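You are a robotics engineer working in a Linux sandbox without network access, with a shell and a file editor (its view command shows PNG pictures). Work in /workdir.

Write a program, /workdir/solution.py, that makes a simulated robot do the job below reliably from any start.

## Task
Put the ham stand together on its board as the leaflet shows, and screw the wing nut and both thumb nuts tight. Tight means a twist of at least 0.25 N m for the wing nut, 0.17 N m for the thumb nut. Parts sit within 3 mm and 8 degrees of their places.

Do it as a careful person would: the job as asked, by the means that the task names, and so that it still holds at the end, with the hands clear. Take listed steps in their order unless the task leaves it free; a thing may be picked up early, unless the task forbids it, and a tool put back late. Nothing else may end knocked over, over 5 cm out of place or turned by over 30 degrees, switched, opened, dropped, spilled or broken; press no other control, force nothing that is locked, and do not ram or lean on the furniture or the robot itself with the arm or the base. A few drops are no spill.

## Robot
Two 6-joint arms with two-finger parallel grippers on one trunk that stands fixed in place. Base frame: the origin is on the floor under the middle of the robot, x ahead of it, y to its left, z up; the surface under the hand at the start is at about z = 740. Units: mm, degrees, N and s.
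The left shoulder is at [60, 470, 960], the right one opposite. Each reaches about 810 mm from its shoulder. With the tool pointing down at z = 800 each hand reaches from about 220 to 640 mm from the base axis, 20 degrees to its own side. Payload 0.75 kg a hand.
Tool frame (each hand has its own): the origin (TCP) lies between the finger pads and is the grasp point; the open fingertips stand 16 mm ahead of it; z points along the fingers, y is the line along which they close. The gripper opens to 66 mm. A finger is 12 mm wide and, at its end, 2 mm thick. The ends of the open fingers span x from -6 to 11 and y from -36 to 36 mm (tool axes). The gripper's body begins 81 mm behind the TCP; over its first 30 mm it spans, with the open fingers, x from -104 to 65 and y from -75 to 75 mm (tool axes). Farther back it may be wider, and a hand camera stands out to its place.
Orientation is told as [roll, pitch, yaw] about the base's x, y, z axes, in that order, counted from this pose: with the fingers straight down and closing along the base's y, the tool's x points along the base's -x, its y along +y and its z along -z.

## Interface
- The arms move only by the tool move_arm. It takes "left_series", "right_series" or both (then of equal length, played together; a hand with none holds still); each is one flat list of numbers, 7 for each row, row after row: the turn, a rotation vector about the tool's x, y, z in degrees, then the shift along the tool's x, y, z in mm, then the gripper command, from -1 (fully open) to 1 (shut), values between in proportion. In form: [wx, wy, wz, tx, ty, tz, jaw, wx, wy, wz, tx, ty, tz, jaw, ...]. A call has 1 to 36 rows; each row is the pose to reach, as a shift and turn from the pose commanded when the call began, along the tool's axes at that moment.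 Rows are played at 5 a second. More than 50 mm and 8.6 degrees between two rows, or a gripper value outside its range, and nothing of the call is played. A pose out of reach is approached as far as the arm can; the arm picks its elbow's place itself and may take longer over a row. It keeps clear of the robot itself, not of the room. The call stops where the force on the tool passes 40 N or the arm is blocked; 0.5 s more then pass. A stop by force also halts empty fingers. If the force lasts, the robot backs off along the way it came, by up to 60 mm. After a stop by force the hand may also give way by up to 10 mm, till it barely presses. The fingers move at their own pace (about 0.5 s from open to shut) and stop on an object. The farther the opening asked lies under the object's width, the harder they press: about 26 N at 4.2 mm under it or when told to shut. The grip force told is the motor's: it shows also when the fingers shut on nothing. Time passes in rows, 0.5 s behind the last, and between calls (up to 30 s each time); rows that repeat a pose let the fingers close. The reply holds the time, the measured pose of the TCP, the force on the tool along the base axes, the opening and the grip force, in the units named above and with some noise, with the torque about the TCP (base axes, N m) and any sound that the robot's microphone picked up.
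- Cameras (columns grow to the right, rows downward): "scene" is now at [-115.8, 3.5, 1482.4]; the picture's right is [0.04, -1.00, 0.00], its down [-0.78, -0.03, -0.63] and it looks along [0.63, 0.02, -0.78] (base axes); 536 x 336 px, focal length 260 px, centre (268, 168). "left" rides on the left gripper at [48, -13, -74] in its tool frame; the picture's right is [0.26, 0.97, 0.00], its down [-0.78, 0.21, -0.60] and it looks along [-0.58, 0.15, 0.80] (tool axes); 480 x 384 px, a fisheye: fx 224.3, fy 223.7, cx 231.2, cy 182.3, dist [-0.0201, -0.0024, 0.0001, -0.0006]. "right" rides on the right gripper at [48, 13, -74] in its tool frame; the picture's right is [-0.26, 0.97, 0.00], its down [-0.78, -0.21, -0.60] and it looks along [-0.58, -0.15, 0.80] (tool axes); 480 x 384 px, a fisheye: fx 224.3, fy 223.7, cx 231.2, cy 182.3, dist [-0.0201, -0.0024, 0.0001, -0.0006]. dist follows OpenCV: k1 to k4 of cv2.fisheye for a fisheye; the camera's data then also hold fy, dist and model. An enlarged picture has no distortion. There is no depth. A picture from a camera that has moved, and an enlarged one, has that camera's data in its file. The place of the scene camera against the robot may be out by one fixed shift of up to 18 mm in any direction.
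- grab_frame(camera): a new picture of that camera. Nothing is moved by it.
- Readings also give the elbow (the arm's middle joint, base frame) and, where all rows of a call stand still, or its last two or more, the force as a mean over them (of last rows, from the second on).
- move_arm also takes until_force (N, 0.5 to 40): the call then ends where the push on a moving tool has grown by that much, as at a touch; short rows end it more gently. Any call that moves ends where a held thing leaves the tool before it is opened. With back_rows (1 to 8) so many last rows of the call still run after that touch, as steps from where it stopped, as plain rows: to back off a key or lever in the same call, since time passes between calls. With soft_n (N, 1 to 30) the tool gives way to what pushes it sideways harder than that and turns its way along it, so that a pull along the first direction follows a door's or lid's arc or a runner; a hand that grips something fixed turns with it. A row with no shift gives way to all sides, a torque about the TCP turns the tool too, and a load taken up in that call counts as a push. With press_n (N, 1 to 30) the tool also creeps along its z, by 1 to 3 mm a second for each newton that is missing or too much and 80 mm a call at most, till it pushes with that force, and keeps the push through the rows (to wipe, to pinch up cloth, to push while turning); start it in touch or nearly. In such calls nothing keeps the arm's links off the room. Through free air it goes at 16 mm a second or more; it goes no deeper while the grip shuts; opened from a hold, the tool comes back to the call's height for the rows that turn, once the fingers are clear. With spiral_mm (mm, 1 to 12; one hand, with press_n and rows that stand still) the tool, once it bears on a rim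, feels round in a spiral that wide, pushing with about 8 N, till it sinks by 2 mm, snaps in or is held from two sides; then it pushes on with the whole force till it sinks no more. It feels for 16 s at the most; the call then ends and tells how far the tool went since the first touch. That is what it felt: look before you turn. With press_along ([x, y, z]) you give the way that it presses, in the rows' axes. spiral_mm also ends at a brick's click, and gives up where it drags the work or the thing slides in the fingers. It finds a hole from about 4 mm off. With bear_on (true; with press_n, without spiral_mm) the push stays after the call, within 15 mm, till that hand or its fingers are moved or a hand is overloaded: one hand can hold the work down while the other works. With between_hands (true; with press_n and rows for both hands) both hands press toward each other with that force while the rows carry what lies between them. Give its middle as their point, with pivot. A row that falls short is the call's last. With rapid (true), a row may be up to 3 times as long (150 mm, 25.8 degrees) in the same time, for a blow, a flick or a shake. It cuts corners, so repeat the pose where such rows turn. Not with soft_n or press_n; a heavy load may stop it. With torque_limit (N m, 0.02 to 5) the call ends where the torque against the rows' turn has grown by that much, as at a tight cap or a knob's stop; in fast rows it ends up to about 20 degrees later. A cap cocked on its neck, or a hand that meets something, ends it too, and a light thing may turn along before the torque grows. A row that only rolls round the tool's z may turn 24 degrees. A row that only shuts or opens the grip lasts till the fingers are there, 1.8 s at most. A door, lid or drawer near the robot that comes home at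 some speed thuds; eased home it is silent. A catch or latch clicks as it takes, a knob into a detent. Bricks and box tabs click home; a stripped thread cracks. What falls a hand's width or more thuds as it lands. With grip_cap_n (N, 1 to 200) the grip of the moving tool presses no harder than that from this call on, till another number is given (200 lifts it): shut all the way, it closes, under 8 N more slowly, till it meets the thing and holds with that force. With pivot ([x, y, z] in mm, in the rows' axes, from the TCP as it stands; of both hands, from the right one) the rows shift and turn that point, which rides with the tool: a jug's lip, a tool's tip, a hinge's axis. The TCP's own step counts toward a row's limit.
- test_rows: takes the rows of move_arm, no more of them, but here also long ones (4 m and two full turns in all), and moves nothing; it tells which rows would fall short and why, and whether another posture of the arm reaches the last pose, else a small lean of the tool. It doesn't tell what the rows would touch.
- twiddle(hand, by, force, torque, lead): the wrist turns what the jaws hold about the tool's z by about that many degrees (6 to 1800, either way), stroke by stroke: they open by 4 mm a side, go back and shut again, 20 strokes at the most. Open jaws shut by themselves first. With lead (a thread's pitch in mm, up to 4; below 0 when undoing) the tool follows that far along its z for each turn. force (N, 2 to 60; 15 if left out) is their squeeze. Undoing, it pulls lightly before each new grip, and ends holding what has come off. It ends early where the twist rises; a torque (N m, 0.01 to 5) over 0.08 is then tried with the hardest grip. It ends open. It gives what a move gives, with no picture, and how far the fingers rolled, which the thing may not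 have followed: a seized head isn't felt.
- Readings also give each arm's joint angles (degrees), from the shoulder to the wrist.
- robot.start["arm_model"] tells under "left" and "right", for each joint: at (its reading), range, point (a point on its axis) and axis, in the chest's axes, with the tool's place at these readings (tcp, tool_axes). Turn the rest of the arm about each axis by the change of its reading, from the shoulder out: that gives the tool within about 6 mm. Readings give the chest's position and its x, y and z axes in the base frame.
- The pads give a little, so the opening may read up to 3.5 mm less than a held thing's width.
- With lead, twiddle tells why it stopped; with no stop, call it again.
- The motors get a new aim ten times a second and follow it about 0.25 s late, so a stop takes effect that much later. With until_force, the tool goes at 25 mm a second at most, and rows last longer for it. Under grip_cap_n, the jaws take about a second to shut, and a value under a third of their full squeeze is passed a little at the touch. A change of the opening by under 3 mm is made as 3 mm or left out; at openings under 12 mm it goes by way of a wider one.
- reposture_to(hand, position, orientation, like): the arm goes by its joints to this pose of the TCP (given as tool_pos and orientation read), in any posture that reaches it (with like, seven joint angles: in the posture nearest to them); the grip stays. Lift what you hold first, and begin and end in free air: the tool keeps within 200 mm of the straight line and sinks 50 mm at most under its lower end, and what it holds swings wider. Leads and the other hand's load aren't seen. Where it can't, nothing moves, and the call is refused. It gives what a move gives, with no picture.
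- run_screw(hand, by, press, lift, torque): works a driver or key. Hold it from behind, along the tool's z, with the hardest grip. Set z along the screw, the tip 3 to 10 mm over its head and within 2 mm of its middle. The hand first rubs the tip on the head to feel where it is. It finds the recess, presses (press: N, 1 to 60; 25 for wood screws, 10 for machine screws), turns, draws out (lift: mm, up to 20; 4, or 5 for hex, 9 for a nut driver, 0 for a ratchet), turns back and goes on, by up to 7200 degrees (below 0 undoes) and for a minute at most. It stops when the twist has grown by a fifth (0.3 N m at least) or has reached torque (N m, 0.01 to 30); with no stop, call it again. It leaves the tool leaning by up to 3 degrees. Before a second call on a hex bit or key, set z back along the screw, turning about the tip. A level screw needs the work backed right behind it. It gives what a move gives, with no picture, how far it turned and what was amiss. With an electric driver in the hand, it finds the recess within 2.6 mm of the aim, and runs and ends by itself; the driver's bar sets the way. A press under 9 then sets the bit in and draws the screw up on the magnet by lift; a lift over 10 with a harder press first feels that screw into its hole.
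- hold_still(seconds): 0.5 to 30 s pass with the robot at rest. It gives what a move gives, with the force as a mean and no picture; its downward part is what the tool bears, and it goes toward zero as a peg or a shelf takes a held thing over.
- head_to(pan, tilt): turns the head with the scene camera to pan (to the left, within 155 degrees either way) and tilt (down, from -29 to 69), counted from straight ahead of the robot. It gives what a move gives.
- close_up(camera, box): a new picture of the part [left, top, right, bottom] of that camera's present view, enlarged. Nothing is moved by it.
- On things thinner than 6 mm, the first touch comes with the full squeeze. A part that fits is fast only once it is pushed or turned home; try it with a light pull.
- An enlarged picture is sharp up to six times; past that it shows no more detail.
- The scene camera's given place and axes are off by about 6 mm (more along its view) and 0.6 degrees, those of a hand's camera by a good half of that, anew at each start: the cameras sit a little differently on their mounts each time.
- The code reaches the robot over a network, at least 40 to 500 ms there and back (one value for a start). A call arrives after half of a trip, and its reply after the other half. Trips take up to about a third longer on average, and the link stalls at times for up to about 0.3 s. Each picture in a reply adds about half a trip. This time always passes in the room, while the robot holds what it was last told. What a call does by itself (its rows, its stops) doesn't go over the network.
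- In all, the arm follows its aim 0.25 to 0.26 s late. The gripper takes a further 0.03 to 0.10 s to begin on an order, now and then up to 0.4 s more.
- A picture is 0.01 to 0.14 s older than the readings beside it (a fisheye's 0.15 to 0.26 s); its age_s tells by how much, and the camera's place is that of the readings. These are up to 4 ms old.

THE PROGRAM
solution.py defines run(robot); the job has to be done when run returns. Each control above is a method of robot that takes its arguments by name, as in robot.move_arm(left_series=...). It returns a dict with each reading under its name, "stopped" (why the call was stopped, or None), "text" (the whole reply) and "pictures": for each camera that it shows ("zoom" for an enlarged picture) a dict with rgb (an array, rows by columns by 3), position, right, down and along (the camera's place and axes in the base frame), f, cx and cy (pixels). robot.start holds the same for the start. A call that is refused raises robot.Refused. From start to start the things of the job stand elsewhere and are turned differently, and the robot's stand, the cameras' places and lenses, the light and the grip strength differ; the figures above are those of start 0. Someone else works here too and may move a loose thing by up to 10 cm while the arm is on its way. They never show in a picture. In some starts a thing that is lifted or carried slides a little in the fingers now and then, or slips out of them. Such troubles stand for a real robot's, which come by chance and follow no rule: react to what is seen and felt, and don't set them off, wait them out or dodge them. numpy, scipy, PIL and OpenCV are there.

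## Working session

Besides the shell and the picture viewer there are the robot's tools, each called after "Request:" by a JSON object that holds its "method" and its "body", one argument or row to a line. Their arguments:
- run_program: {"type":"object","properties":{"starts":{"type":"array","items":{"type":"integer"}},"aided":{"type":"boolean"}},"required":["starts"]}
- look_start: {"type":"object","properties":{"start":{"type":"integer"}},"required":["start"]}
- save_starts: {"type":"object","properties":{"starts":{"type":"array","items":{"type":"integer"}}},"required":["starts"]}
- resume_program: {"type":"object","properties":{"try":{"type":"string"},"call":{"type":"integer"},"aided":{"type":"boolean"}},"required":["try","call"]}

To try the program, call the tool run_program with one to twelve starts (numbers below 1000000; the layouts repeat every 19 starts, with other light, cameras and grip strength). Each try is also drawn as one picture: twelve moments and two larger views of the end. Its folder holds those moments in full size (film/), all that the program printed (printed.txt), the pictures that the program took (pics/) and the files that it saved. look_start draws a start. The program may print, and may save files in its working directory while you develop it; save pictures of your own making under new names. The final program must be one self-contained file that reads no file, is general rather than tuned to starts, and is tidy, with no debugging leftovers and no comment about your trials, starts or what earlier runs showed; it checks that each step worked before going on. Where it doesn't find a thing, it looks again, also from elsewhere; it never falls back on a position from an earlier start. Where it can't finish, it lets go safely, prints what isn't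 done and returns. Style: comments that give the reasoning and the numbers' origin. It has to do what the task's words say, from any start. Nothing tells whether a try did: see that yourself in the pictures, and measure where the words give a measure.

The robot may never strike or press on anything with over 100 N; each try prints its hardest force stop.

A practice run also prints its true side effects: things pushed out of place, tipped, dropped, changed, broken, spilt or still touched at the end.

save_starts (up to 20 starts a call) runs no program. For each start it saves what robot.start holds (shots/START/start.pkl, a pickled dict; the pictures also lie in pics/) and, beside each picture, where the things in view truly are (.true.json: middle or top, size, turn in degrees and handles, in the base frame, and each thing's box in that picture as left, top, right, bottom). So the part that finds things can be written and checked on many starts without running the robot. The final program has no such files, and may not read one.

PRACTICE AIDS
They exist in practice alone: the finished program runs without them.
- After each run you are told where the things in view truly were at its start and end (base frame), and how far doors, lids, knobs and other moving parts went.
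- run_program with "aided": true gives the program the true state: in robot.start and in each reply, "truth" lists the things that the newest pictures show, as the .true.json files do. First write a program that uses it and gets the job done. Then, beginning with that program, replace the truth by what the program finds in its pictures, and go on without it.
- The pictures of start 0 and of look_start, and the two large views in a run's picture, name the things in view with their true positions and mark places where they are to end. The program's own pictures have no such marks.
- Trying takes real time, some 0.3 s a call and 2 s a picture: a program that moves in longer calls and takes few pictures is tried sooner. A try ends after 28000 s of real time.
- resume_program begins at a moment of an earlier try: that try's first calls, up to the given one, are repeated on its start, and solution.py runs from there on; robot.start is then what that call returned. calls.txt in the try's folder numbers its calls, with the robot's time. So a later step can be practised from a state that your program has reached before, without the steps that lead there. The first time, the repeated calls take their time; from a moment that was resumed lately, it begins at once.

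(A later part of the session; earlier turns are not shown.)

View /tmp/m.png

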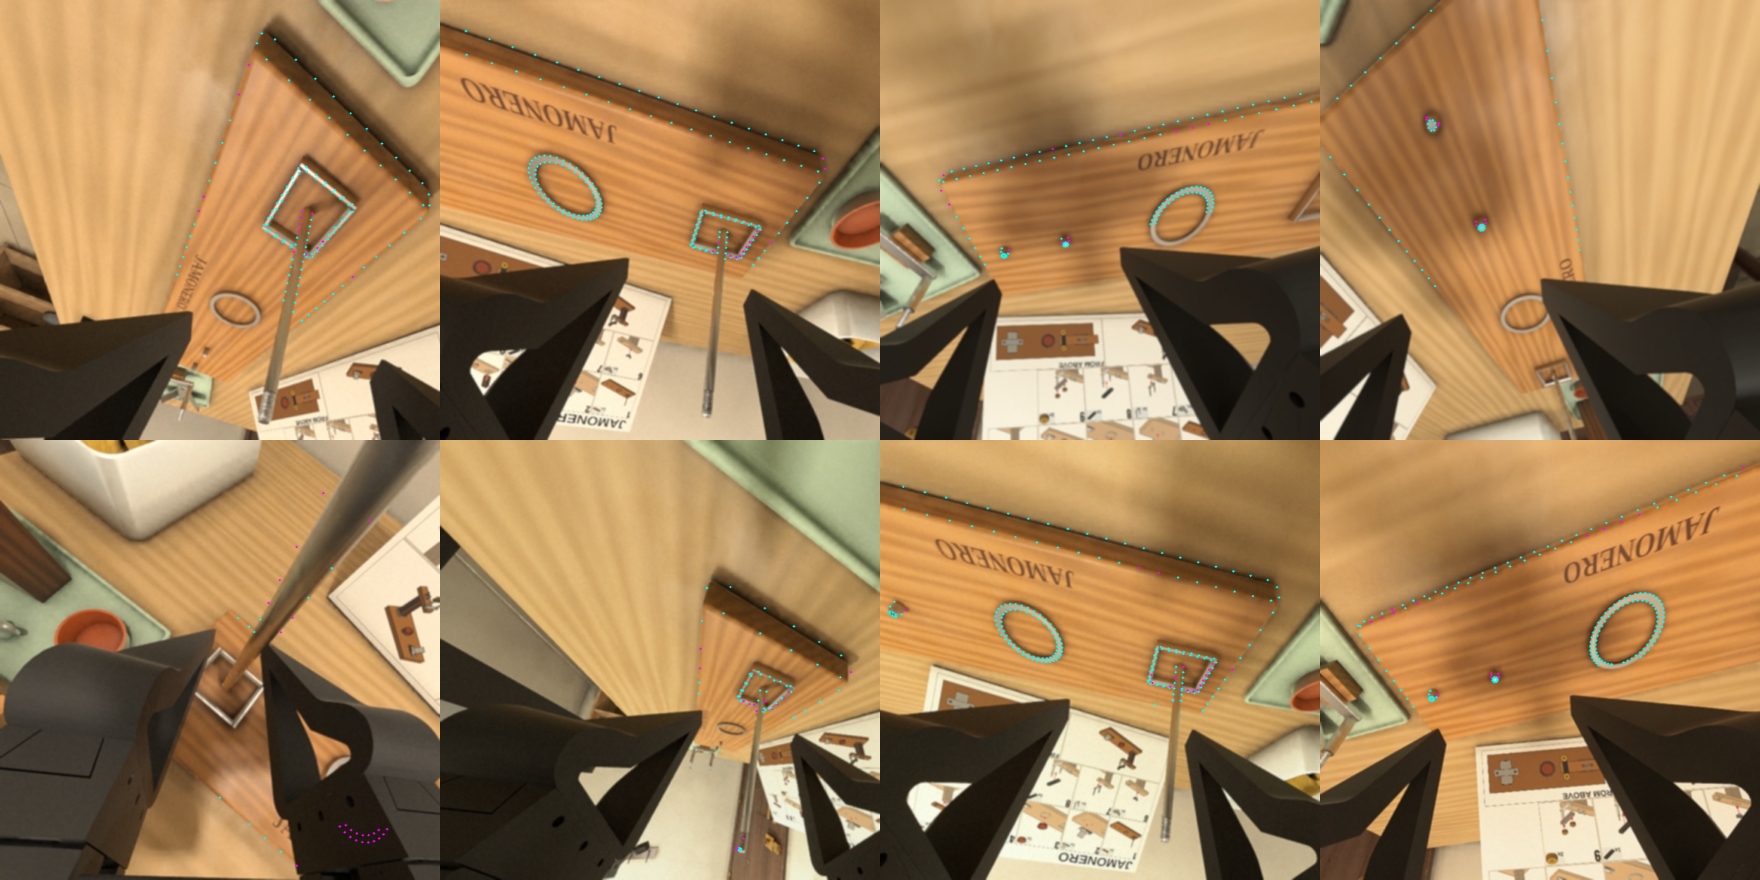

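```bash
cd /workdir && ls dev runs && wc -l dev/*.py
```

```text
dev:
a_geom.py
b_shapes.py
build.py
c_vision.py
cams.pkl
d_table.py
dims.py
e_hand.py
f_plan.py
fitd.py
g_layout.py
h_eyes.py
i_job.py
kin.py
lg.sh
s_drag.py
s_fric.py
script.py
shapes_d.py
surv.py
t1.py
t10.py
t11.py
t2.py
t3.py
t4.py
t5.py
t6.py
t7.py
t8.py
t9.py
vs.py
x0.py
z_dev.py

runs:
002_start1
003_start0
004_start0
005_start1
006_start0
007_start1
008_start2
009_start2
010_start19
010_start20
010_start21
010_start22
010_start23
010_start24
010_start25
010_start26
010_start27
010_start28
011_start29
011_start30
011_start31
011_start32
011_start33
011_start34
011_start35
011_start36
011_start37
012_start0
013_start0
013_start1
014_start0
014_start3
015_start0
015_start3
016_start3
017_start0
017_start3
   165 dev/a_geom.py
   140 dev/b_shapes.py
     9 dev/build.py
   285 dev/c_vision.py
   213 dev/d_table.py
    24 dev/dims.py
   284 dev/e_hand.py
   243 dev/f_plan.py
    51 dev/fitd.py
   163 dev/g_layout.py
    91 dev/h_eyes.py
   269 dev/i_job.py
    15 dev/kin.py
    14 dev/s_drag.py
    25 dev/s_fric.py
     9 dev/script.py
    69 dev/shapes_d.py
    12 dev/surv.py
    32 dev/t1.py
    35 dev/t10.py
    60 dev/t11.py
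    21 dev/t2.py
     7 dev/t3.py
    15 dev/t4.py
    20 dev/t5.py
    25 dev/t6.py
    44 dev/t7.py
    20 dev/t8.py
    13 dev/t9.py
     5 dev/vs.py
    29 dev/x0.py
   117 dev/z_dev.py
  2524 total
```

```bash
cd /workdir && cat dev/a_geom.py dev/b_shapes.py
```

```text
import copy
import functools
import itertools

import cv2
import numpy as np
from scipy.sparse.csgraph import dijkstra
from scipy.spatial import ConvexHull
from scipy.spatial.transform import Rotation

DEG = np.pi / 180
UP = np.array([0.0, 0.0, 1.0])
TABLE_Z = 740.0


# ---------------------------------------------------------------------------
# Poses: 4 x 4 matrices, mm and radians
# ---------------------------------------------------------------------------
def pose(p=(0, 0, 0), R=None):
    T = np.eye(4)
    T[:3, 3] = p
    if R is not None:
        T[:3, :3] = R
    return T


def rot(vector):
    return cv2.Rodrigues(np.asarray(vector, float))[0]


def rotvec(R):
    return Rotation.from_matrix(R[:3, :3]).as_rotvec()


def flat(x=0.0, y=0.0, z=0.0, yaw=0.0):
    """The pose of something that stands upright."""
    return pose((x, y, z), rot(UP * yaw))


def inv(T):
    return pose(-T[:3, :3].T @ T[:3, 3], T[:3, :3].T)


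def carry(T, points):
    return np.asarray(points, float) @ T[:3, :3].T + T[:3, 3]


def shifted(T, by):
    return pose(by) @ T


def yaw_of(T):
    return np.arctan2(T[1, 0], T[0, 0])


def tilt_of(T):
    return np.arccos(np.clip(T[2, 2], -1, 1))


def wrap(angle, period=2 * np.pi):
    return (angle + period / 2) % period - period / 2


def norm(v):
    return np.linalg.norm(v, axis=-1)


def adjoint(T):
    """Takes a small motion (shift, turn) in the axes of T to the base frame."""
    A = np.zeros((6, 6))
    A[:3, :3] = A[3:, 3:] = T[:3, :3]
    A[:3, 3:] = np.cross(T[:3, 3], T[:3, :3].T).T
    return A


def spread(xy, z, tilt, yaw):
    """Six standard deviations of a pose, given in mm and degrees."""
    return np.array([xy, xy, z, tilt * DEG, tilt * DEG, yaw * DEG])


# ---------------------------------------------------------------------------
# Shapes: convex solids (they hide and they collide) and the edges a camera sees
# ---------------------------------------------------------------------------
class Shape:
    """Each edge carries a slack: how far, in mm, it may show off its drawn place."""

    def __init__(self):
        self.solids, self.corners = [], []
        self.lines, self.circles, self.mantles = [], [], []

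    def solid(self, points, slack=None):
        """The hull of these points; with a slack, its creases are edges too."""
        points = np.array(points, float)
        hull = ConvexHull(points)
        self.solids.append(np.unique(hull.equations.round(4), axis=0))
        self.corners.append(points[hull.vertices])
        if slack:
            for i, near in enumerate(hull.neighbors):
                for k, j in enumerate(near):
                    if i < j and hull.equations[i, :3] @ hull.equations[j, :3] < 0.98:
                        self.line(*points[np.delete(hull.simplices[i], k)], slack)

    def box(self, xs, ys, zs, slack=None):
        self.solid(list(itertools.product(xs, ys, zs)), slack)

    def line(self, a, b, slack=0.1):
        self.lines.append([*a, *b, slack])

    def rectangle(self, xs, ys, z, slack=0.1):
        for x in xs:
            self.line((x, ys[0], z), (x, ys[1], z), slack)
        for y in ys:
            self.line((xs[0], y, z), (xs[1], y, z), slack)

    def circle(self, x, y, z, r, slack=0.1):
        self.circles.append((x, y, z, r, slack))

    def post(self, x, y, zs, rs, slack=0.15):
        """An upright cylinder or cone; its outline depends on the viewpoint."""
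        rs = np.broadcast_to(rs, 2)
        self.solid([(x + r * np.cos(a), y + r * np.sin(a), z)
                    for z, r in zip(zs, rs) for a in np.arange(12) * np.pi / 6])
        if slack:
            self.mantles.append((x, y, *zs, *rs, slack))

    def edges(self, eye, step):
        """Points on the edges as seen from eye: place, direction, slack."""
        lines = list(self.lines)
        for x, y, z0, z1, r0, r1, slack in self.mantles:
            d = eye - (x, y, z0)
            lean = (r0 + (r1 - r0) * d[2] / (z1 - z0)) / np.hypot(d[0], d[1])
            for side in (-1, 1) if abs(lean) < 0.9 else ():
                a = np.arctan2(d[1], d[0]) + side * np.arccos(lean)
                c, s = np.cos(a), np.sin(a)
                lines.append([x + r0 * c, y + r0 * s, z0, x + r1 * c, y + r1 * s, z1, slack])
        rows = [np.zeros((0, 7))]
        for line in np.array(lines):
            a, d = line[:3], line[3:6] - line[:3]
            n = int(round(norm(d) / (step * max(1.0, 2 * line[6]))))
            if n:
                t = (np.arange(n)[:, None] + 0.5) / n
                rows.append(np.c_[a + t * d, np.tile([*d / norm(d), line[6]], (n, 1))])
        for x, y, z, r, slack in self.circles:
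            n = max(8, int(9 * r / step))
            a = np.arange(n) * 2 * np.pi / n
            c, s, one = np.cos(a), np.sin(a), np.ones(n)
            rows.append(np.c_[x + r * c, y + r * s, z * one, -s, c, 0 * one, slack * one])
        rows = np.vstack(rows)
        return rows[:, :3], rows[:, 3:6], rows[:, 6]

    def hides(self, eye, points, grown):
        """Which lines of sight pass through the solids, each grown by so many mm."""
        hidden = np.zeros(len(points), bool)
        for planes in self.solids:
            start = planes[:, :3] @ eye + planes[:, 3] - grown
            rate = (points - eye) @ planes[:, :3].T
            t = -start / np.where(abs(rate) < 1e-9, 1e-9, rate)
            enter = np.where(rate <= -1e-9, t, 0).max(1)
            leave = np.where(rate > -1e-9, t, 1).min(1)
            hidden |= enter < np.minimum(leave, 1)
        return hidden

    def distance(self, points):
        """A lower bound of each point's distance from the solids."""
        return np.min([(points @ s[:, :3].T + s[:, 3]).max(1) for s in self.solids], axis=0)


# The parts, in mm, as measured in enlarged pictures. Each has its origin in the
# middle of its underside, z up. All holes are 1 to 1.3 mm wider in radius than
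# their pins, except those of the nuts; the pins' tips are tapered by 1 to 1.5 mm.
BOARD_TOP, ROD_TOP = 26.0, 208.0
ROD_X, RING_X, PINS_X, SOCKET_X = -165.0, -10.0, 150.0, -80.0
TRAY_FLOOR = 6.0


def board_shape():
    s = Shape()
    s.box((-219, 219), (-74, 74), (2, BOARD_TOP - 1), slack=1.0)
    for wall, slack in ((0, 0.1), (2.1, 0.3)):
        s.rectangle((ROD_X - 29.5 + wall, ROD_X + 29.5 - wall), (wall - 24.5, 24.5 - wall), BOARD_TOP + 10.5, slack)
    for r in (26, 30.9):
        s.circle(RING_X, 0, BOARD_TOP + 6.3, r)
    for x in (PINS_X - 35, PINS_X + 35):
        s.post(x, 0, (BOARD_TOP, BOARD_TOP + 13.7), 3.9)
        s.circle(x, 0, BOARD_TOP + 15.7, 2.45)
    s.post(ROD_X, 0, (BOARD_TOP, ROD_TOP - 3), 3.9)
    s.circle(ROD_X, 0, ROD_TOP, 2.9)
    return s


def cradle_shape():
    s = Shape()
    s.box((-47, 47), (-12.1, 12.1), (0, 10), slack=0.1)
    for k in (-1, 1):
        s.circle(35 * k, 0, 10, 5)
        profile = ((12.1, 9.8), (45.1, 39.5), (47, 36.8), (14, 7.1))
        s.solid([(x, k * y, z) for x in (-22, 22) for y, z in profile], slack=0.15)
    return s


def dish_shape():
    s = Shape()
    s.post(0, 0, (0, 20), (24, 29))
    for z, r, slack in ((20, 29, 0.1), (20, 26.4, 0.1), (0, 24, 0.4)):
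        s.circle(0, 0, z, r, slack)
    return s


def upright_shape():
    s = Shape()
    s.box((-25, 25), (-20, 20), (0, 140), slack=0.15)
    s.circle(0, 0, 140, 5.25)
    for x in (-16, 16):
        s.post(x, 0, (140, 150), 4)
        s.circle(x, 0, 152, 2.5)
    return s


def arm_shape():
    s = Shape()
    s.box((-90, 90), (-20, 20), (0, 20), slack=0.1)
    for x, r in ((-31, 4.6), (-15, 5.1), (1, 4.6)):
        s.circle(x, 0, 20, r)
    s.rectangle((62, 78), (-8, 8), 20, slack=0.3)
    return s


def wing_nut_shape():
    s = Shape()
    s.post(0, 0, (0, 12), 8.5)
    for z, r, slack in ((12, 8.5, 0.1), (12, 4.3, 0.1), (0, 8.5, 0.4)):
        s.circle(0, 0, z, r, slack)
    profile = ((7, 12), (14, 20), (20.5, 16), (20.5, 9), (16, 5), (7, 3))
    for k in (-1, 1):
        s.solid([(k * x, y, z) for y in (-1.6, 1.6) for x, z in profile], slack=0.4)
    return s


def yoke_shape():
    s = Shape()
    s.box((-6, 6), (-6, 6), (0, 18))
    s.box((-7.6, 7.6), (-42, 42), (18, 26), slack=0.4)
    for y in (-36, 36):
        s.post(0, y, (26, 80), 5.5)
        s.circle(0, y, 80, 5.5)
        s.post(0, y, (80, 102), 3)
        s.circle(0, y, 104, 2.05)
    return s


def bar_shape():
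    s = Shape()
    s.box((-48, 48), (-10, 10), (0, 12), slack=0.15)
    for x in (-36, 36):
        s.circle(x, 0, 12, 4.1)
    return s


def thumb_nut_shape():
    s = Shape()
    s.post(0, 0, (0, 12), 12, slack=0.3)
    for z, r, slack in ((12, 12, 0.2), (12, 3.2, 0.1), (0, 12, 0.4)):
        s.circle(0, 0, z, r, slack)
    return s


def tray_shape():
    s = Shape()
    s.box((-119, 119), (-99, 99), (0, TRAY_FLOOR))
    for k in (-1, 1):
        s.box((114 * k, 120 * k), (-100, 100), (0, 12))
        s.box((-120, 120), (94 * k, 100 * k), (0, 12))
    s.rectangle((-118, 118), (-98, 98), 12, slack=1.5)
    return s


class Kind:
    """What a part looks like. period: the turn after which it looks the same.
    tint: its colour at the probes against the table's, see View.tints."""

    def __init__(self, name, shape, period, probes, tint, tint_spread=(0.35, 0.07, 0.09)):
        self.name, self.shape, self.period = name, shape, period * DEG
        self.probes, self.tint, self.tint_spread = np.array(probes, float), tint, tint_spread
        corners = np.vstack(shape.corners)
        self.radius, self.height = norm(corners[:, :2]).max(), corners[:, 2].max()


def ring_of(r, z):
    return [(r * np.cos(a), r * np.sin(a), z) for a in np.arange(6) * np.pi / 3]


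METAL = (0.45, 0.09, 0.1)   # bare metal mirrors its surroundings, so its tint varies more
TRAY = Kind("tray", tray_shape(), 180, list(itertools.product((-105, 0, 105), (-85, 85), [6])), (0.1, -0.29, -0.2))
BOARD = Kind("board", board_shape(), 360, list(itertools.product((-205, -80, 70, 205), (-60, 60), [26])),
             (-0.22, 0.15, 0.16))
CRADLE = Kind("cradle", cradle_shape(), 180, [(-20, 0, 10), (0, 0, 10), (20, 0, 10), (0, 30, 26), (0, -30, 26)],
              (-0.5, -0.08, -0.24), METAL)
DISH = Kind("dish", dish_shape(), 0, ring_of(15, 20), (-0.66, 0.41, 0.08))
UPRIGHT = Kind("upright", upright_shape(), 180, [(0, 0, z) for z in (20, 50, 80, 110)], (-1.2, 0.14, 0.05))
ARM = Kind("arm", arm_shape(), 360, list(itertools.product((-75, -20, 45), (-12, 12), [20])), (-0.34, 0.16, 0.19))
WING_NUT = Kind("wing nut", wing_nut_shape(), 180, ring_of(6.4, 12), (-0.2, -0.18, -0.25), METAL)
YOKE = Kind("yoke", yoke_shape(), 180, list(itertools.product([0], (-36, 36), (40, 65))), (-0.19, -0.18, -0.14), METAL)
BAR = Kind("clamp bar", bar_shape(), 180, [(x, 0, 12) for x in (-24, -8, 8, 24)], (-0.85, -0.16, -0.32))
THUMB_NUT = Kind("thumb nut", thumb_nut_shape(), 0, ring_of(7.5, 12), (-0.88, 0.15, 0.92), (0.55, 0.12, 0.3))
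HOLDER = flat(-75, 25, 8)   # where the yoke's foot stands on its tray
```

```bash
cd /workdir && cat dev/c_vision.py
```

```text
# ---------------------------------------------------------------------------
# Belief: one Gaussian over small corrections to all poses (a Kalman filter).
# Cameras, arms and parts are all off by more than the holes allow; what counts
# is their relative pose, which the shared covariance keeps exact.
# ---------------------------------------------------------------------------
class Belief:
    def __init__(self):
        self.cov = np.zeros((0, 0))
        self.members = []

    def enrol(self, member, sigma):
        first = len(self.cov)
        self.cov = np.pad(self.cov, (0, len(sigma)))
        member.belief, member.at = self, np.arange(first, len(self.cov))
        self.cov[member.at, member.at] = np.square(sigma)
        self.members.append(member)

    def save(self):
        return [m.value for m in self.members], self.cov.copy()

    def restore(self, saved, change=None):
        self.cov = saved[1].copy()
        for member, value in zip(self.members, saved[0]):
            member.value = value
            if change is not None:
                member.nudge(change[member.at])

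    def fade(self, at, keep, sigma):
        """These states keep only a share of what was known and gain fresh doubt."""
        scale = np.ones(len(self.cov))
        scale[at] = keep
        self.cov *= np.outer(scale, scale)
        self.cov[at, at] += np.square(sigma)

    def measure(self, rows, misses, sigma):
        """A linear measurement: rows @ correction should equal misses."""
        gain = self.cov @ rows.T @ np.linalg.inv(rows @ self.cov @ rows.T + np.diag(np.square(sigma)))
        self.restore(self.save(), gain @ misses)
        self.cov = self.cov - gain @ rows @ self.cov


class Frame:
    """A pose in the belief, given in its parent's axes (no parent: the base)."""
    veil = -0.25    # if it has a shape, that hides just what it covers

    def __init__(self, belief, value, sigma, parent=None):
        self.value, self.parent = value, parent
        belief.enrol(self, sigma)

    def nudge(self, d):
        self.value = self.value @ pose(d[:3], rot(d[3:]))

    @property
    def T(self):
        return self.parent.T @ self.value if self.parent else self.value

    def jacobian(self):
        """The frame's small motion in the base frame for each state."""
        J = self.parent.jacobian() if self.parent else np.zeros((6, len(self.belief.cov)))
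        J[:, self.at] += adjoint(self.T)
        return J

    def loosen(self, sigma, about=None):
        """Add doubt along the frame's own axes, or those of a pose in its parent."""
        A = np.eye(6) if about is None else adjoint(inv(self.value) @ about)
        self.belief.cov[np.ix_(self.at, self.at)] += A * np.square(sigma) @ A.T

    def doubt(self, other, point):
        """The largest standard deviation of a point of this frame against another frame."""
        J = np.c_[np.eye(3), np.cross(point, np.eye(3))] @ (self.jacobian() - other.jacobian())
        return np.sqrt(max(0.0, np.linalg.eigvalsh(J @ self.belief.cov @ J.T)[-1]))

    def put(self, T, sigma, parent=None):
        """Forget the old pose: the frame is about at T in this parent."""
        self.value, self.parent = T, parent
        self.belief.fade(self.at, 0.0, sigma)

    def turn(self, yaw):
        """Turn the frame's own axes about z."""
        self.value = self.value @ flat(yaw=yaw)
        A = np.eye(len(self.belief.cov))
        A[np.ix_(self.at, self.at)] = adjoint(flat(yaw=-yaw))
        self.belief.cov = A @ self.belief.cov @ A.T

    def ride(self, parent):
        """Stay where it is, but go with another parent from now on."""
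        T, J = self.T, self.jacobian()
        self.value, self.parent = (inv(parent.T) @ T if parent else T), parent
        A = np.eye(len(self.belief.cov))
        A[self.at] = adjoint(inv(T)) @ (J - parent.jacobian() if parent else J)
        self.belief.cov = A @ self.belief.cov @ A.T


# ---------------------------------------------------------------------------
# Pictures, and fitting the shapes' edges to them
# ---------------------------------------------------------------------------
BINS = 8            # edge directions told apart in the coarse search
HALF_EDGE = 0.035   # brightness step per pixel, relative, that counts as half an edge


def camera_pose(picture):
    R = np.c_[picture["right"], picture["down"], picture["along"]]
    return pose(picture["position"], Rotation.from_matrix(R).as_matrix())


class View:
    """A picture with its lens and the Frame of the camera that took it."""

    def __init__(self, picture, camera):
        self.camera = camera
        self.f = np.array([picture["f"], picture.get("fy", picture["f"])])
        self.centre = np.array([picture["cx"], picture["cy"]]) - 0.5
        self.fisheye = picture["dist"] if picture.get("model") == "fisheye" else None
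        self.rgb = cv2.GaussianBlur(picture["rgb"].astype(np.float32), (0, 0), 0.8)
        self.size = np.array(self.rgb.shape[1::-1])
        self.responses = {}

    def pixels(self, points):
        """Points in the camera's axes to columns and rows."""
        xy, z = points[..., :2], points[..., 2:]
        if self.fisheye is None:
            return self.centre + self.f * xy / np.maximum(z, 1.0)
        r = norm(xy)[..., None] + 1e-9
        angle = np.minimum(np.arctan2(r, z), 1.5)
        bent = angle * (1 + sum(k * angle ** (2 * i + 2) for i, k in enumerate(self.fisheye)))
        return self.centre + self.f * bent * xy / r

    def project(self, points):
        return self.pixels(carry(inv(self.camera.T), points))

    def contains(self, uv, margin=4):
        inside = ((uv > margin) & (uv < self.size - 1 - margin)).all(-1)
        if self.fisheye is not None:    # the lens's circle ends at about one radian
            inside &= norm((uv - self.centre) / self.f) < 0.98
        return inside

    def colour(self, uv):
        grid = uv.reshape(len(uv), -1, 2).astype(np.float32)
        found = cv2.remap(self.rgb, grid, None, cv2.INTER_LINEAR, borderMode=cv2.BORDER_REPLICATE)
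        return found.reshape(*uv.shape[:-1], 3)

    def response(self, reach):
        """For each direction, how well an edge shows within reach pixels, 0 to 1."""
        if 0 not in self.responses:
            gx, gy = (cv2.Sobel(self.rgb, cv2.CV_32F, *d, scale=1 / 8) for d in ((1, 0), (0, 1)))
            xx, yy, xy = (cv2.blur((a * b).sum(2), (3, 3)) for a, b in ((gx, gx), (gy, gy), (gx, gy)))
            step = np.sqrt(np.hypot(xx - yy, 2 * xy)) / (self.rgb.mean(2) + 25)
            angle = 0.5 * np.arctan2(2 * xy, xx - yy)
            self.responses[0] = np.array([
                step ** 2 / (step ** 2 + (1.5 * HALF_EDGE) ** 2) * np.cos(angle - np.float32(b * np.pi / BINS)) ** 8
                for b in range(BINS)])
        if reach not in self.responses:
            disc = cv2.getStructuringElement(cv2.MORPH_ELLIPSE, (2 * reach + 1,) * 2)
            self.responses[reach] = np.array([
                cv2.blur(cv2.dilate(r, disc), (reach | 1,) * 2) for r in self.responses[0]])
        return self.responses[reach]

    def score(self, uv, normals, reach):
        """The edge response under points (..., n, 2), for each point."""
        bins = np.round(np.arctan2(normals[:, 1], normals[:, 0]) * BINS / np.pi).astype(int) % BINS
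        u, v = np.moveaxis(np.clip(np.round(uv), 0, self.size - 1).astype(int), -1, 0)
        return self.response(reach)[bins, v, u]

    def crossings(self, uv, normals, reach):
        """Edges met along each normal: their offsets and their strengths, 0 to 1."""
        t = np.arange(-reach - 2, reach + 3)
        along = normals[:, None, ::-1] * (1, -1)
        line = uv[:, None] + t[:, None] * normals[:, None]
        profile = sum(self.colour(line + s * along) for s in (-1.5, 0, 1.5)) / 3
        slope = norm(profile[:, 2:] - profile[:, :-2]) / 2
        a, b, c = slope[:, :-2], slope[:, 1:-1], slope[:, 2:]
        peak = (b > a) & (b >= c)
        offset = t[2:-2] + np.where(peak, 0.5 * (a - c) / np.minimum(a - 2 * b + c, -1e-6), 0)
        step = b / (profile[:, 2:-2].mean(2) + 25)
        return offset, peak * step ** 3 / (step ** 3 + HALF_EDGE ** 3)


class Sighting:
    """The edge points of one thing that one view should show."""

    def __init__(self, view, thing, blockers):
        self.view, self.thing = view, thing
        eye = view.camera.T[:3, 3]
        own_eye = carry(inv(thing.T), eye)
        per_mm = view.f[0] / norm(own_eye - np.vstack(thing.shape.corners).mean(0))
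        points, tangents, slack = thing.shape.edges(own_eye, max(0.7, 6 / per_mm))
        shown = np.flatnonzero(view.contains(view.project(carry(thing.T, points))))
        for other in blockers:
            to_other = inv(other.T)
            grown = -0.25 if other is thing else other.veil
            shown = shown[~other.shape.hides(carry(to_other, eye), carry(to_other @ thing.T, points[shown]), grown)]
        self.points, self.tangents = points[shown], tangents[shown]
        self.noise = np.hypot(0.4, slack[shown] * per_mm)
        self.support = 0.0

    def linearise(self):
        """Pixels, edge normals, and how the pixels go with the states."""
        T, camera = self.thing.T, self.view.camera.T
        world = carry(T, self.points)
        seen = carry(inv(camera), world)
        self.uv = self.view.pixels(seen)
        by_shift = np.stack([(self.view.pixels(seen + 0.01 * axis) - self.uv) / 0.01 for axis in camera[:3, :3]], 2)
        along = np.einsum("nij,nj->ni", by_shift, self.tangents @ T[:3, :3].T)
        self.normals = along[:, ::-1] * (1, -1) / (norm(along)[:, None] + 1e-9)
        self.by_twist = np.concatenate([by_shift, np.cross(world[:, None], by_shift)], 2)
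        self.twist = self.thing.jacobian() - self.view.camera.jacobian()


def search_edges(belief, sightings, beam=12):
    """Coarse to fine, try corrections along the belief's most doubtful directions.

    Returns the best correction and how many pixels it may still be off."""
    scale = np.sqrt(abs(np.diag(belief.cov))) + 1e-6
    values, vectors = np.linalg.eigh(belief.cov / np.outer(scale, scale))
    root = scale[:, None] * vectors * np.sqrt(np.maximum(values, 0))
    some = [slice(None, None, max(1, len(s.uv) // 120)) for s in sightings]
    flows = [s.by_twist[k] @ (s.twist @ root) for s, k in zip(sightings, some)]
    stack = np.concatenate(flows).reshape(-1, len(root))
    _, size, modes = np.linalg.svd(stack, full_matrices=False)
    size = size[:5] / np.sqrt(len(stack) / 2)       # pixels per standard deviation
    count = max(1, int((size > 1.0).sum()))
    size, modes = size[:count], modes[:count]
    flows = [(f @ modes.T).astype(np.float32) for f in flows]

    def axes(reach, limit):
        steps = [np.arange(-n, n + 1) for n in np.minimum(np.round(3.3 * size / (1.5 * reach)), limit)]
        return [s * 1.5 * reach / px for s, px in zip(steps, size)]

    reach = 2
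    while np.prod([len(a) for a in axes(reach, 99)]) > 8000:
        reach *= 2
    tried = np.array(list(itertools.product(*axes(reach, 99))), np.float32)
    while True:
        total = sum(s.view.score(s.uv[k] + np.tensordot(tried, f, (1, 2)), s.normals[k], reach).sum(1)
                    for s, k, f in zip(sightings, some, flows))
        merit = total / (len(stack) / 2) - 0.003 * (tried ** 2).sum(1)
        tried = tried[np.argsort(-merit)[:beam]]
        if reach == 1:
            return root @ modes.T @ tried[0]
        reach //= 2
        around = np.array(list(itertools.product(*axes(reach, 1))), np.float32)
        tried = np.unique((tried[:, None] + around).reshape(-1, count).round(4), axis=0)


def fit_edges(belief, views, things, blockers):
    """Update the belief from the views. Returns the sightings, each with its
    support: the share of its edge points at which the picture shows an edge."""
    def sight():
        found = [Sighting(v, t, blockers) for v in views for t in things]
        found = [s for s in found if len(s.points) >= 8]
        for s in found:
            s.linearise()
        return found

    prior, sightings = belief.save(), sight()
    if not sightings:
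        return []
    change = search_edges(belief, sightings)
    eye, posterior = np.eye(len(change)), prior[1]
    for k, blur in enumerate((4, 3, 2.2, 1.6, 1.2, 0.9, 0.6, 0.5, 0.5)):
        belief.restore(prior, change)
        if k in (0, 4):
            sightings = sight()
        information, pull = 0 * eye, 0 * change
        for s in sightings:
            s.linearise()
            width = np.hypot(s.noise, blur)[:, None]
            offset, strength = s.view.crossings(s.uv, s.normals, int(min(14, 3 * width.max())))
            match = strength * np.exp(-0.5 * (offset / width) ** 2)
            total = match.sum(1) + 1e-9
            miss = (match * offset).sum(1) / total
            # Neighbouring points share their errors, so many count no more than 40.
            weight = total / (total + 0.3) / width[:, 0] ** 2 * min(1.0, 40 / len(miss))
            rows = np.einsum("ni,nij->nj", s.normals, s.by_twist)
            information += s.twist.T @ (rows.T * weight) @ rows @ s.twist
            pull += s.twist.T @ (rows.T @ (weight * miss))
            s.matched = np.minimum(1.0, 1.5 * match.max(1))
            s.support = s.matched.mean()
        posterior = np.linalg.solve(eye + prior[1] @ information, prior[1])
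        change = posterior @ (pull + information @ change)
    belief.restore(prior, change)
    belief.cov = (posterior + posterior.T) / 2
    return sightings
```

```bash
cd /workdir && cat dev/d_table.py
```

```text
# ---------------------------------------------------------------------------
# The things on the table, and finding them
# ---------------------------------------------------------------------------
TABLE_AREA = (190, 700), (-660, 700)    # x and y: what the two hands can reach of it


class Thing(Frame):
    def __init__(self, belief, kind):
        super().__init__(belief, flat(), np.zeros(6))
        self.kind, self.shape, self.name = kind, kind.shape, kind.name
        self.found = False

    @property
    def middle(self):
        return carry(self.T, UP * min(self.kind.height, 60) / 2)


class Body:
    """Something that only hides or is in the way."""

    def __init__(self, T, shape, veil=0.0):
        self.T, self.shape, self.veil = T, shape, veil


def stitch(whole, tiles):
    """One large picture from enlarged ones, each brought to the exposure of the whole view."""
    def mapping(p, f, cx, cy):
        k = f / p["f"]
        return np.array([[k, 0, cx - 0.5 - k * (p["cx"] - 0.5)], [0, k, cy - 0.5 - k * (p["cy"] - 0.5)]])

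    f = min(p["f"] for p in tiles)
    first = np.min([-np.array([p["cx"], p["cy"]]) * f / p["f"] for p in tiles], axis=0)
    last = np.max([(p["rgb"].shape[1::-1] - np.array([p["cx"], p["cy"]])) * f / p["f"] for p in tiles], axis=0)
    size = (last - first).astype(int)
    rgb = np.zeros((size[1], size[0], 3), np.float32)
    for p in tiles:
        same = cv2.warpAffine(whole["rgb"], mapping(whole, p["f"], p["cx"], p["cy"]), p["rgb"].shape[1::-1],
                              borderMode=cv2.BORDER_REPLICATE)
        matched = (p["rgb"] * same.mean((0, 1)) / p["rgb"].mean((0, 1))).astype(np.float32)
        cv2.warpAffine(matched, mapping(p, f, *-first), tuple(size), rgb, cv2.INTER_LINEAR, cv2.BORDER_TRANSPARENT)
    return dict(tiles[0], rgb=rgb, f=f, cx=-first[0], cy=-first[1])


def table_grid(step):
    (x0, x1), (y0, y1) = TABLE_AREA
    x, y = np.mgrid[x0:x1:step, y0:y1:step]
    return np.dstack([x, y, np.full(x.shape, TABLE_Z)])


class Table:
    def __init__(self, belief):
        self.belief = belief
        self.board, *self.trays = (Thing(belief, kind) for kind in (BOARD, TRAY, TRAY))
        self.upright, self.arm, self.dish, self.cradle, self.yoke, self.bar, self.wing_nut, *self.nuts = (
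            Thing(belief, kind)
            for kind in (UPRIGHT, ARM, DISH, CRADLE, YOKE, BAR, WING_NUT, THUMB_NUT, THUMB_NUT))
        # Large things first: what they cover and hide is then known for the small ones.
        self.bare, self.clutter, self.edge = None, [], TABLE_AREA[0][0]
        self.things = [m for m in belief.members if isinstance(m, Thing)]

    @property
    def known(self):
        return [t for t in self.things if t.found]

    def ground(self, points):
        """The height of what there is to stand on at these places."""
        z = np.full(len(points), TABLE_Z)
        for thing, half, top in [(t, (116, 96), TRAY_FLOOR) for t in self.trays] + [(self.board, (220, 75), BOARD_TOP)]:
            if thing.found:
                z[(abs(carry(inv(thing.T), points)[:, :2]) < half).all(1)] = TABLE_Z + top
        return z

    def tints(self, view):
        """Brightness, redness and yellowness of each pixel against the table's, as
        logarithms. Light and colour cast cancel out of them."""
        points = table_grid(12).reshape(-1, 3)
        uv = view.project(points[self.ground(points) == TABLE_Z])
        samples = view.colour(uv[view.contains(uv)]) + 5
        wood = samples[samples[:, 0] / samples[:, 2] > 1.4]     # the trays and the floor are greyer
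        wood = wood if len(wood) > 20 else samples
        ratio = np.log((view.rgb + 5) / np.median(wood[wood[:, 0] >= np.median(wood[:, 0]) * 0.7], axis=0))
        return np.dstack([ratio.mean(2), ratio[..., 0] - ratio[..., 1], ratio[..., 1] - ratio[..., 2]])

    @staticmethod
    def covered(view, things):
        """The pixels that these things cover."""
        mask = np.zeros(view.size[::-1], np.uint8)
        for thing in things:
            for corners in thing.shape.corners:
                uv = view.project(carry(thing.T, corners))
                cv2.fillConvexPoly(mask, cv2.convexHull(np.clip(uv, -2000, 4000).round().astype(np.int32)), 1)
        return mask > 0

    def beside_rim(self, points, within):
        near = np.zeros(len(points), bool)
        for tray in self.trays:
            if tray.found:
                near |= abs((abs(carry(inv(tray.T), points)[:, :2]) - (117, 97)).max(1)) < within
        return near

    def candidates(self, view, thing, likeness, step, count=6):
        """Poses at which both the colour and the outline of the thing show."""
        kind, eye = thing.kind, view.camera.T[:3, 3]
        places = table_grid(step).reshape(-1, 3)
        places[:, 2] = self.ground(places) + (HOLDER[2, 3] - TRAY_FLOOR) * (kind is YOKE)
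        uv = view.project(places + UP * kind.probes[:, 2].mean())
        keep = view.contains(uv)
        if kind in (TRAY, BOARD):
            keep &= places[:, 2] == TABLE_Z
        if kind.radius < 25:    # a small thing is all edges: plain places can be left out
            keep &= sample(cv2.blur(view.response(0).max(0), (15, 15)), uv) > 0.12
        for other in self.known:
            keep &= other.shape.distance(carry(inv(other.T), places + 7 * UP)) > 0
        places = places[keep]
        stances = [(flat(yaw=yaw), places) for yaw in np.arange(0, kind.period + 1e-6, step / kind.radius)]
        if kind.radius < 25:    # and it may lean on a tray's rim
            leaning = places[self.beside_rim(places, kind.radius + 3)]
            stances += [(flat(yaw=yaw) @ pose(3 * UP, rot((0, 25 * DEG, 0))), leaning) for yaw in np.arange(24) * 15 * DEG]
        results = []
        for turn, places in stances:
            colour = sample(likeness, view.project(places[:, None] + carry(turn, kind.probes))).mean(1)
            likely = np.flatnonzero(colour > 0.25)
            bands = places[likely, 1] // 250    # within a band the same edges face the camera
            for band in np.unique(bands):
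                some = likely[bands == band]
                own_eye = carry(inv(turn), eye - places[some].mean(0))
                points, tangents, _ = kind.shape.edges(own_eye, kind.radius / 8)
                shown = ~kind.shape.hides(own_eye, points, -0.25)
                points, tangents = carry(turn, points[shown]), tangents[shown] @ turn[:3, :3].T
                typical = places[some].mean(0) + points
                along = view.project(typical + tangents) - view.project(typical)
                reach = int(np.clip(0.6 * step * np.median(norm(along)), 1, 10))
                outline = view.score(view.project(places[some, None] + points), along[:, ::-1] * (1, -1), reach)
                merit = outline.mean(1) * (1 + colour[some])
                results += [(merit[k], shifted(turn, places[some[k]])) for k in np.argsort(-merit)[:12]]
        chosen, ends = [], kind.radius * np.array([(1, 0, 0), (0, 0, 1)])
        for _, T in sorted(results, key=lambda r: -r[0]):
            if len(chosen) < count and all(norm(carry(T, ends) - carry(U, ends)).max() > 2.5 * step for U in chosen):
                chosen.append(T)
        return chosen

    def suppose(self, view, thing, T, step):
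        """Let the thing be where the view shows the pose T, give or take a step."""
        askew = thing.kind.radius < 50 and self.beside_rim(T[None, :3, 3], thing.kind.radius + 3)[0]
        turn = step / thing.kind.radius / DEG * bool(thing.kind.period)
        thing.put(T, spread(40, 1.5, 5, turn) if askew else spread(40, 0.4, 0.2, turn))
        across = np.linalg.svd([T[:3, 3] - view.camera.T[:3, 3]])[2][1:]
        twist = thing.jacobian() - view.camera.jacobian()
        self.belief.measure(np.c_[across, np.cross(T[:3, 3], across)] @ twist, np.zeros(2), [0.7 * step] * 2)

    def find(self, view, thing, tints, blockers=()):
        """Search the whole view for a thing; True if it shows there."""
        thing.found, kind = False, thing.kind
        others = self.known + list(blockers)
        likeness = np.exp(-0.5 * (((tints - kind.tint) / kind.tint_spread) ** 2).sum(2)).astype(np.float32)
        standing = [t for t in others if t not in self.trays and t is not self.board]
        likeness[self.covered(view, standing)] = 0.25
        step = np.clip(kind.radius / 10, 2.5, 12.0)
        before, best = self.belief.save(), (0.0, None)
        for T in self.candidates(view, thing, likeness, step):
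            self.suppose(view, thing, T, step)
            for seen in fit_edges(self.belief, [view], [thing], others + [thing]):
                colour = sample(likeness, view.project(carry(thing.T, kind.probes))).mean()
                shown = len(seen.points) / len(Sighting(view, thing, [thing]).points)
                quality = seen.support * min(1.0, 0.6 + 0.8 * colour) * min(1.0, 0.6 + 0.6 * shown)
                best = max(best, (quality, self.belief.save()), key=lambda b: b[0])
            self.belief.restore(before)
        note("find", thing.name, round(best[0], 2), level=2)  # DEV
        if best[0] > 0.55:
            self.belief.restore(best[1])
            thing.found = True
        return thing.found

    def map_ground(self, view, tints):
        """Where the table is bare, where its near edge is, and what else stands on it."""
        grid = table_grid(5)
        uv = view.project(grid)
        light, red, yellow = np.moveaxis(sample(cv2.blur(tints, (3, 3)), uv), -1, 0)
        wood = (light > -0.55) & (abs(red) < 0.08) & (abs(yellow) < 0.12) & view.contains(uv)
        self.bare = cv2.distanceTransform(np.pad(wood, 1).astype(np.uint8), cv2.DIST_L2, 5)[1:-1, 1:-1] * 5
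        middle = abs(grid[0, :, 1]) < 150
        self.edge = grid[int(np.median((wood & (light > -0.3))[:, middle].argmax(0))), 0, 0] + 2
        # The leaflet and other pale things behind the work: a wall rises from where each
        # meets the table. Its height can't be seen, so the leaflet's is taken.
        pale = (yellow < -0.13) & (light > -0.9) & ~sample(self.covered(view, self.known), uv)
        pale = cv2.morphologyEx(pale.astype(np.uint8), cv2.MORPH_OPEN, np.ones((5, 5), np.uint8)) > 0
        pale &= np.cumsum(wood, axis=0) > 8     # with table before it, unlike the floor beside
        wall = Shape()
        for first in range(0, grid.shape[1], 8):
            rows = np.flatnonzero(pale[:, first:first + 8].any(1))
            if len(rows):
                x, y, _ = grid[rows[0], first]
                wall.box((x - 8, x + 150), (y - 10, y + 45), (TABLE_Z, TABLE_Z + 270))
        self.clutter = [Body(np.eye(4), wall)] if wall.solids else []

    def free_places(self, room):
        """Places on the bare table or a tray's floor with so much level room about them."""
        places = table_grid(5)[::3, ::3].reshape(-1, 3)
        places[:, 2] = self.ground(places)
        on_table = (places[:, 2] == TABLE_Z) & (self.bare[::3, ::3].ravel() > room)
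        on_tray = (places[:, 2] == TABLE_Z + TRAY_FLOOR) & ~self.beside_rim(places, room + 3)
        return places[on_table | on_tray]

    def is_level(self, points):
        """Whether the ground under all these points is of one height, off the rims and the edge."""
        return np.ptp(self.ground(points)) == 0 and not self.beside_rim(points, 8).any() and points[:, 0].min() > self.edge + 10


def sample(image, uv):
    u, v = np.moveaxis(np.clip(np.round(uv), 0, np.array(image.shape[1::-1]) - 1).astype(int), -1, 0)
    return image[v, u]
```

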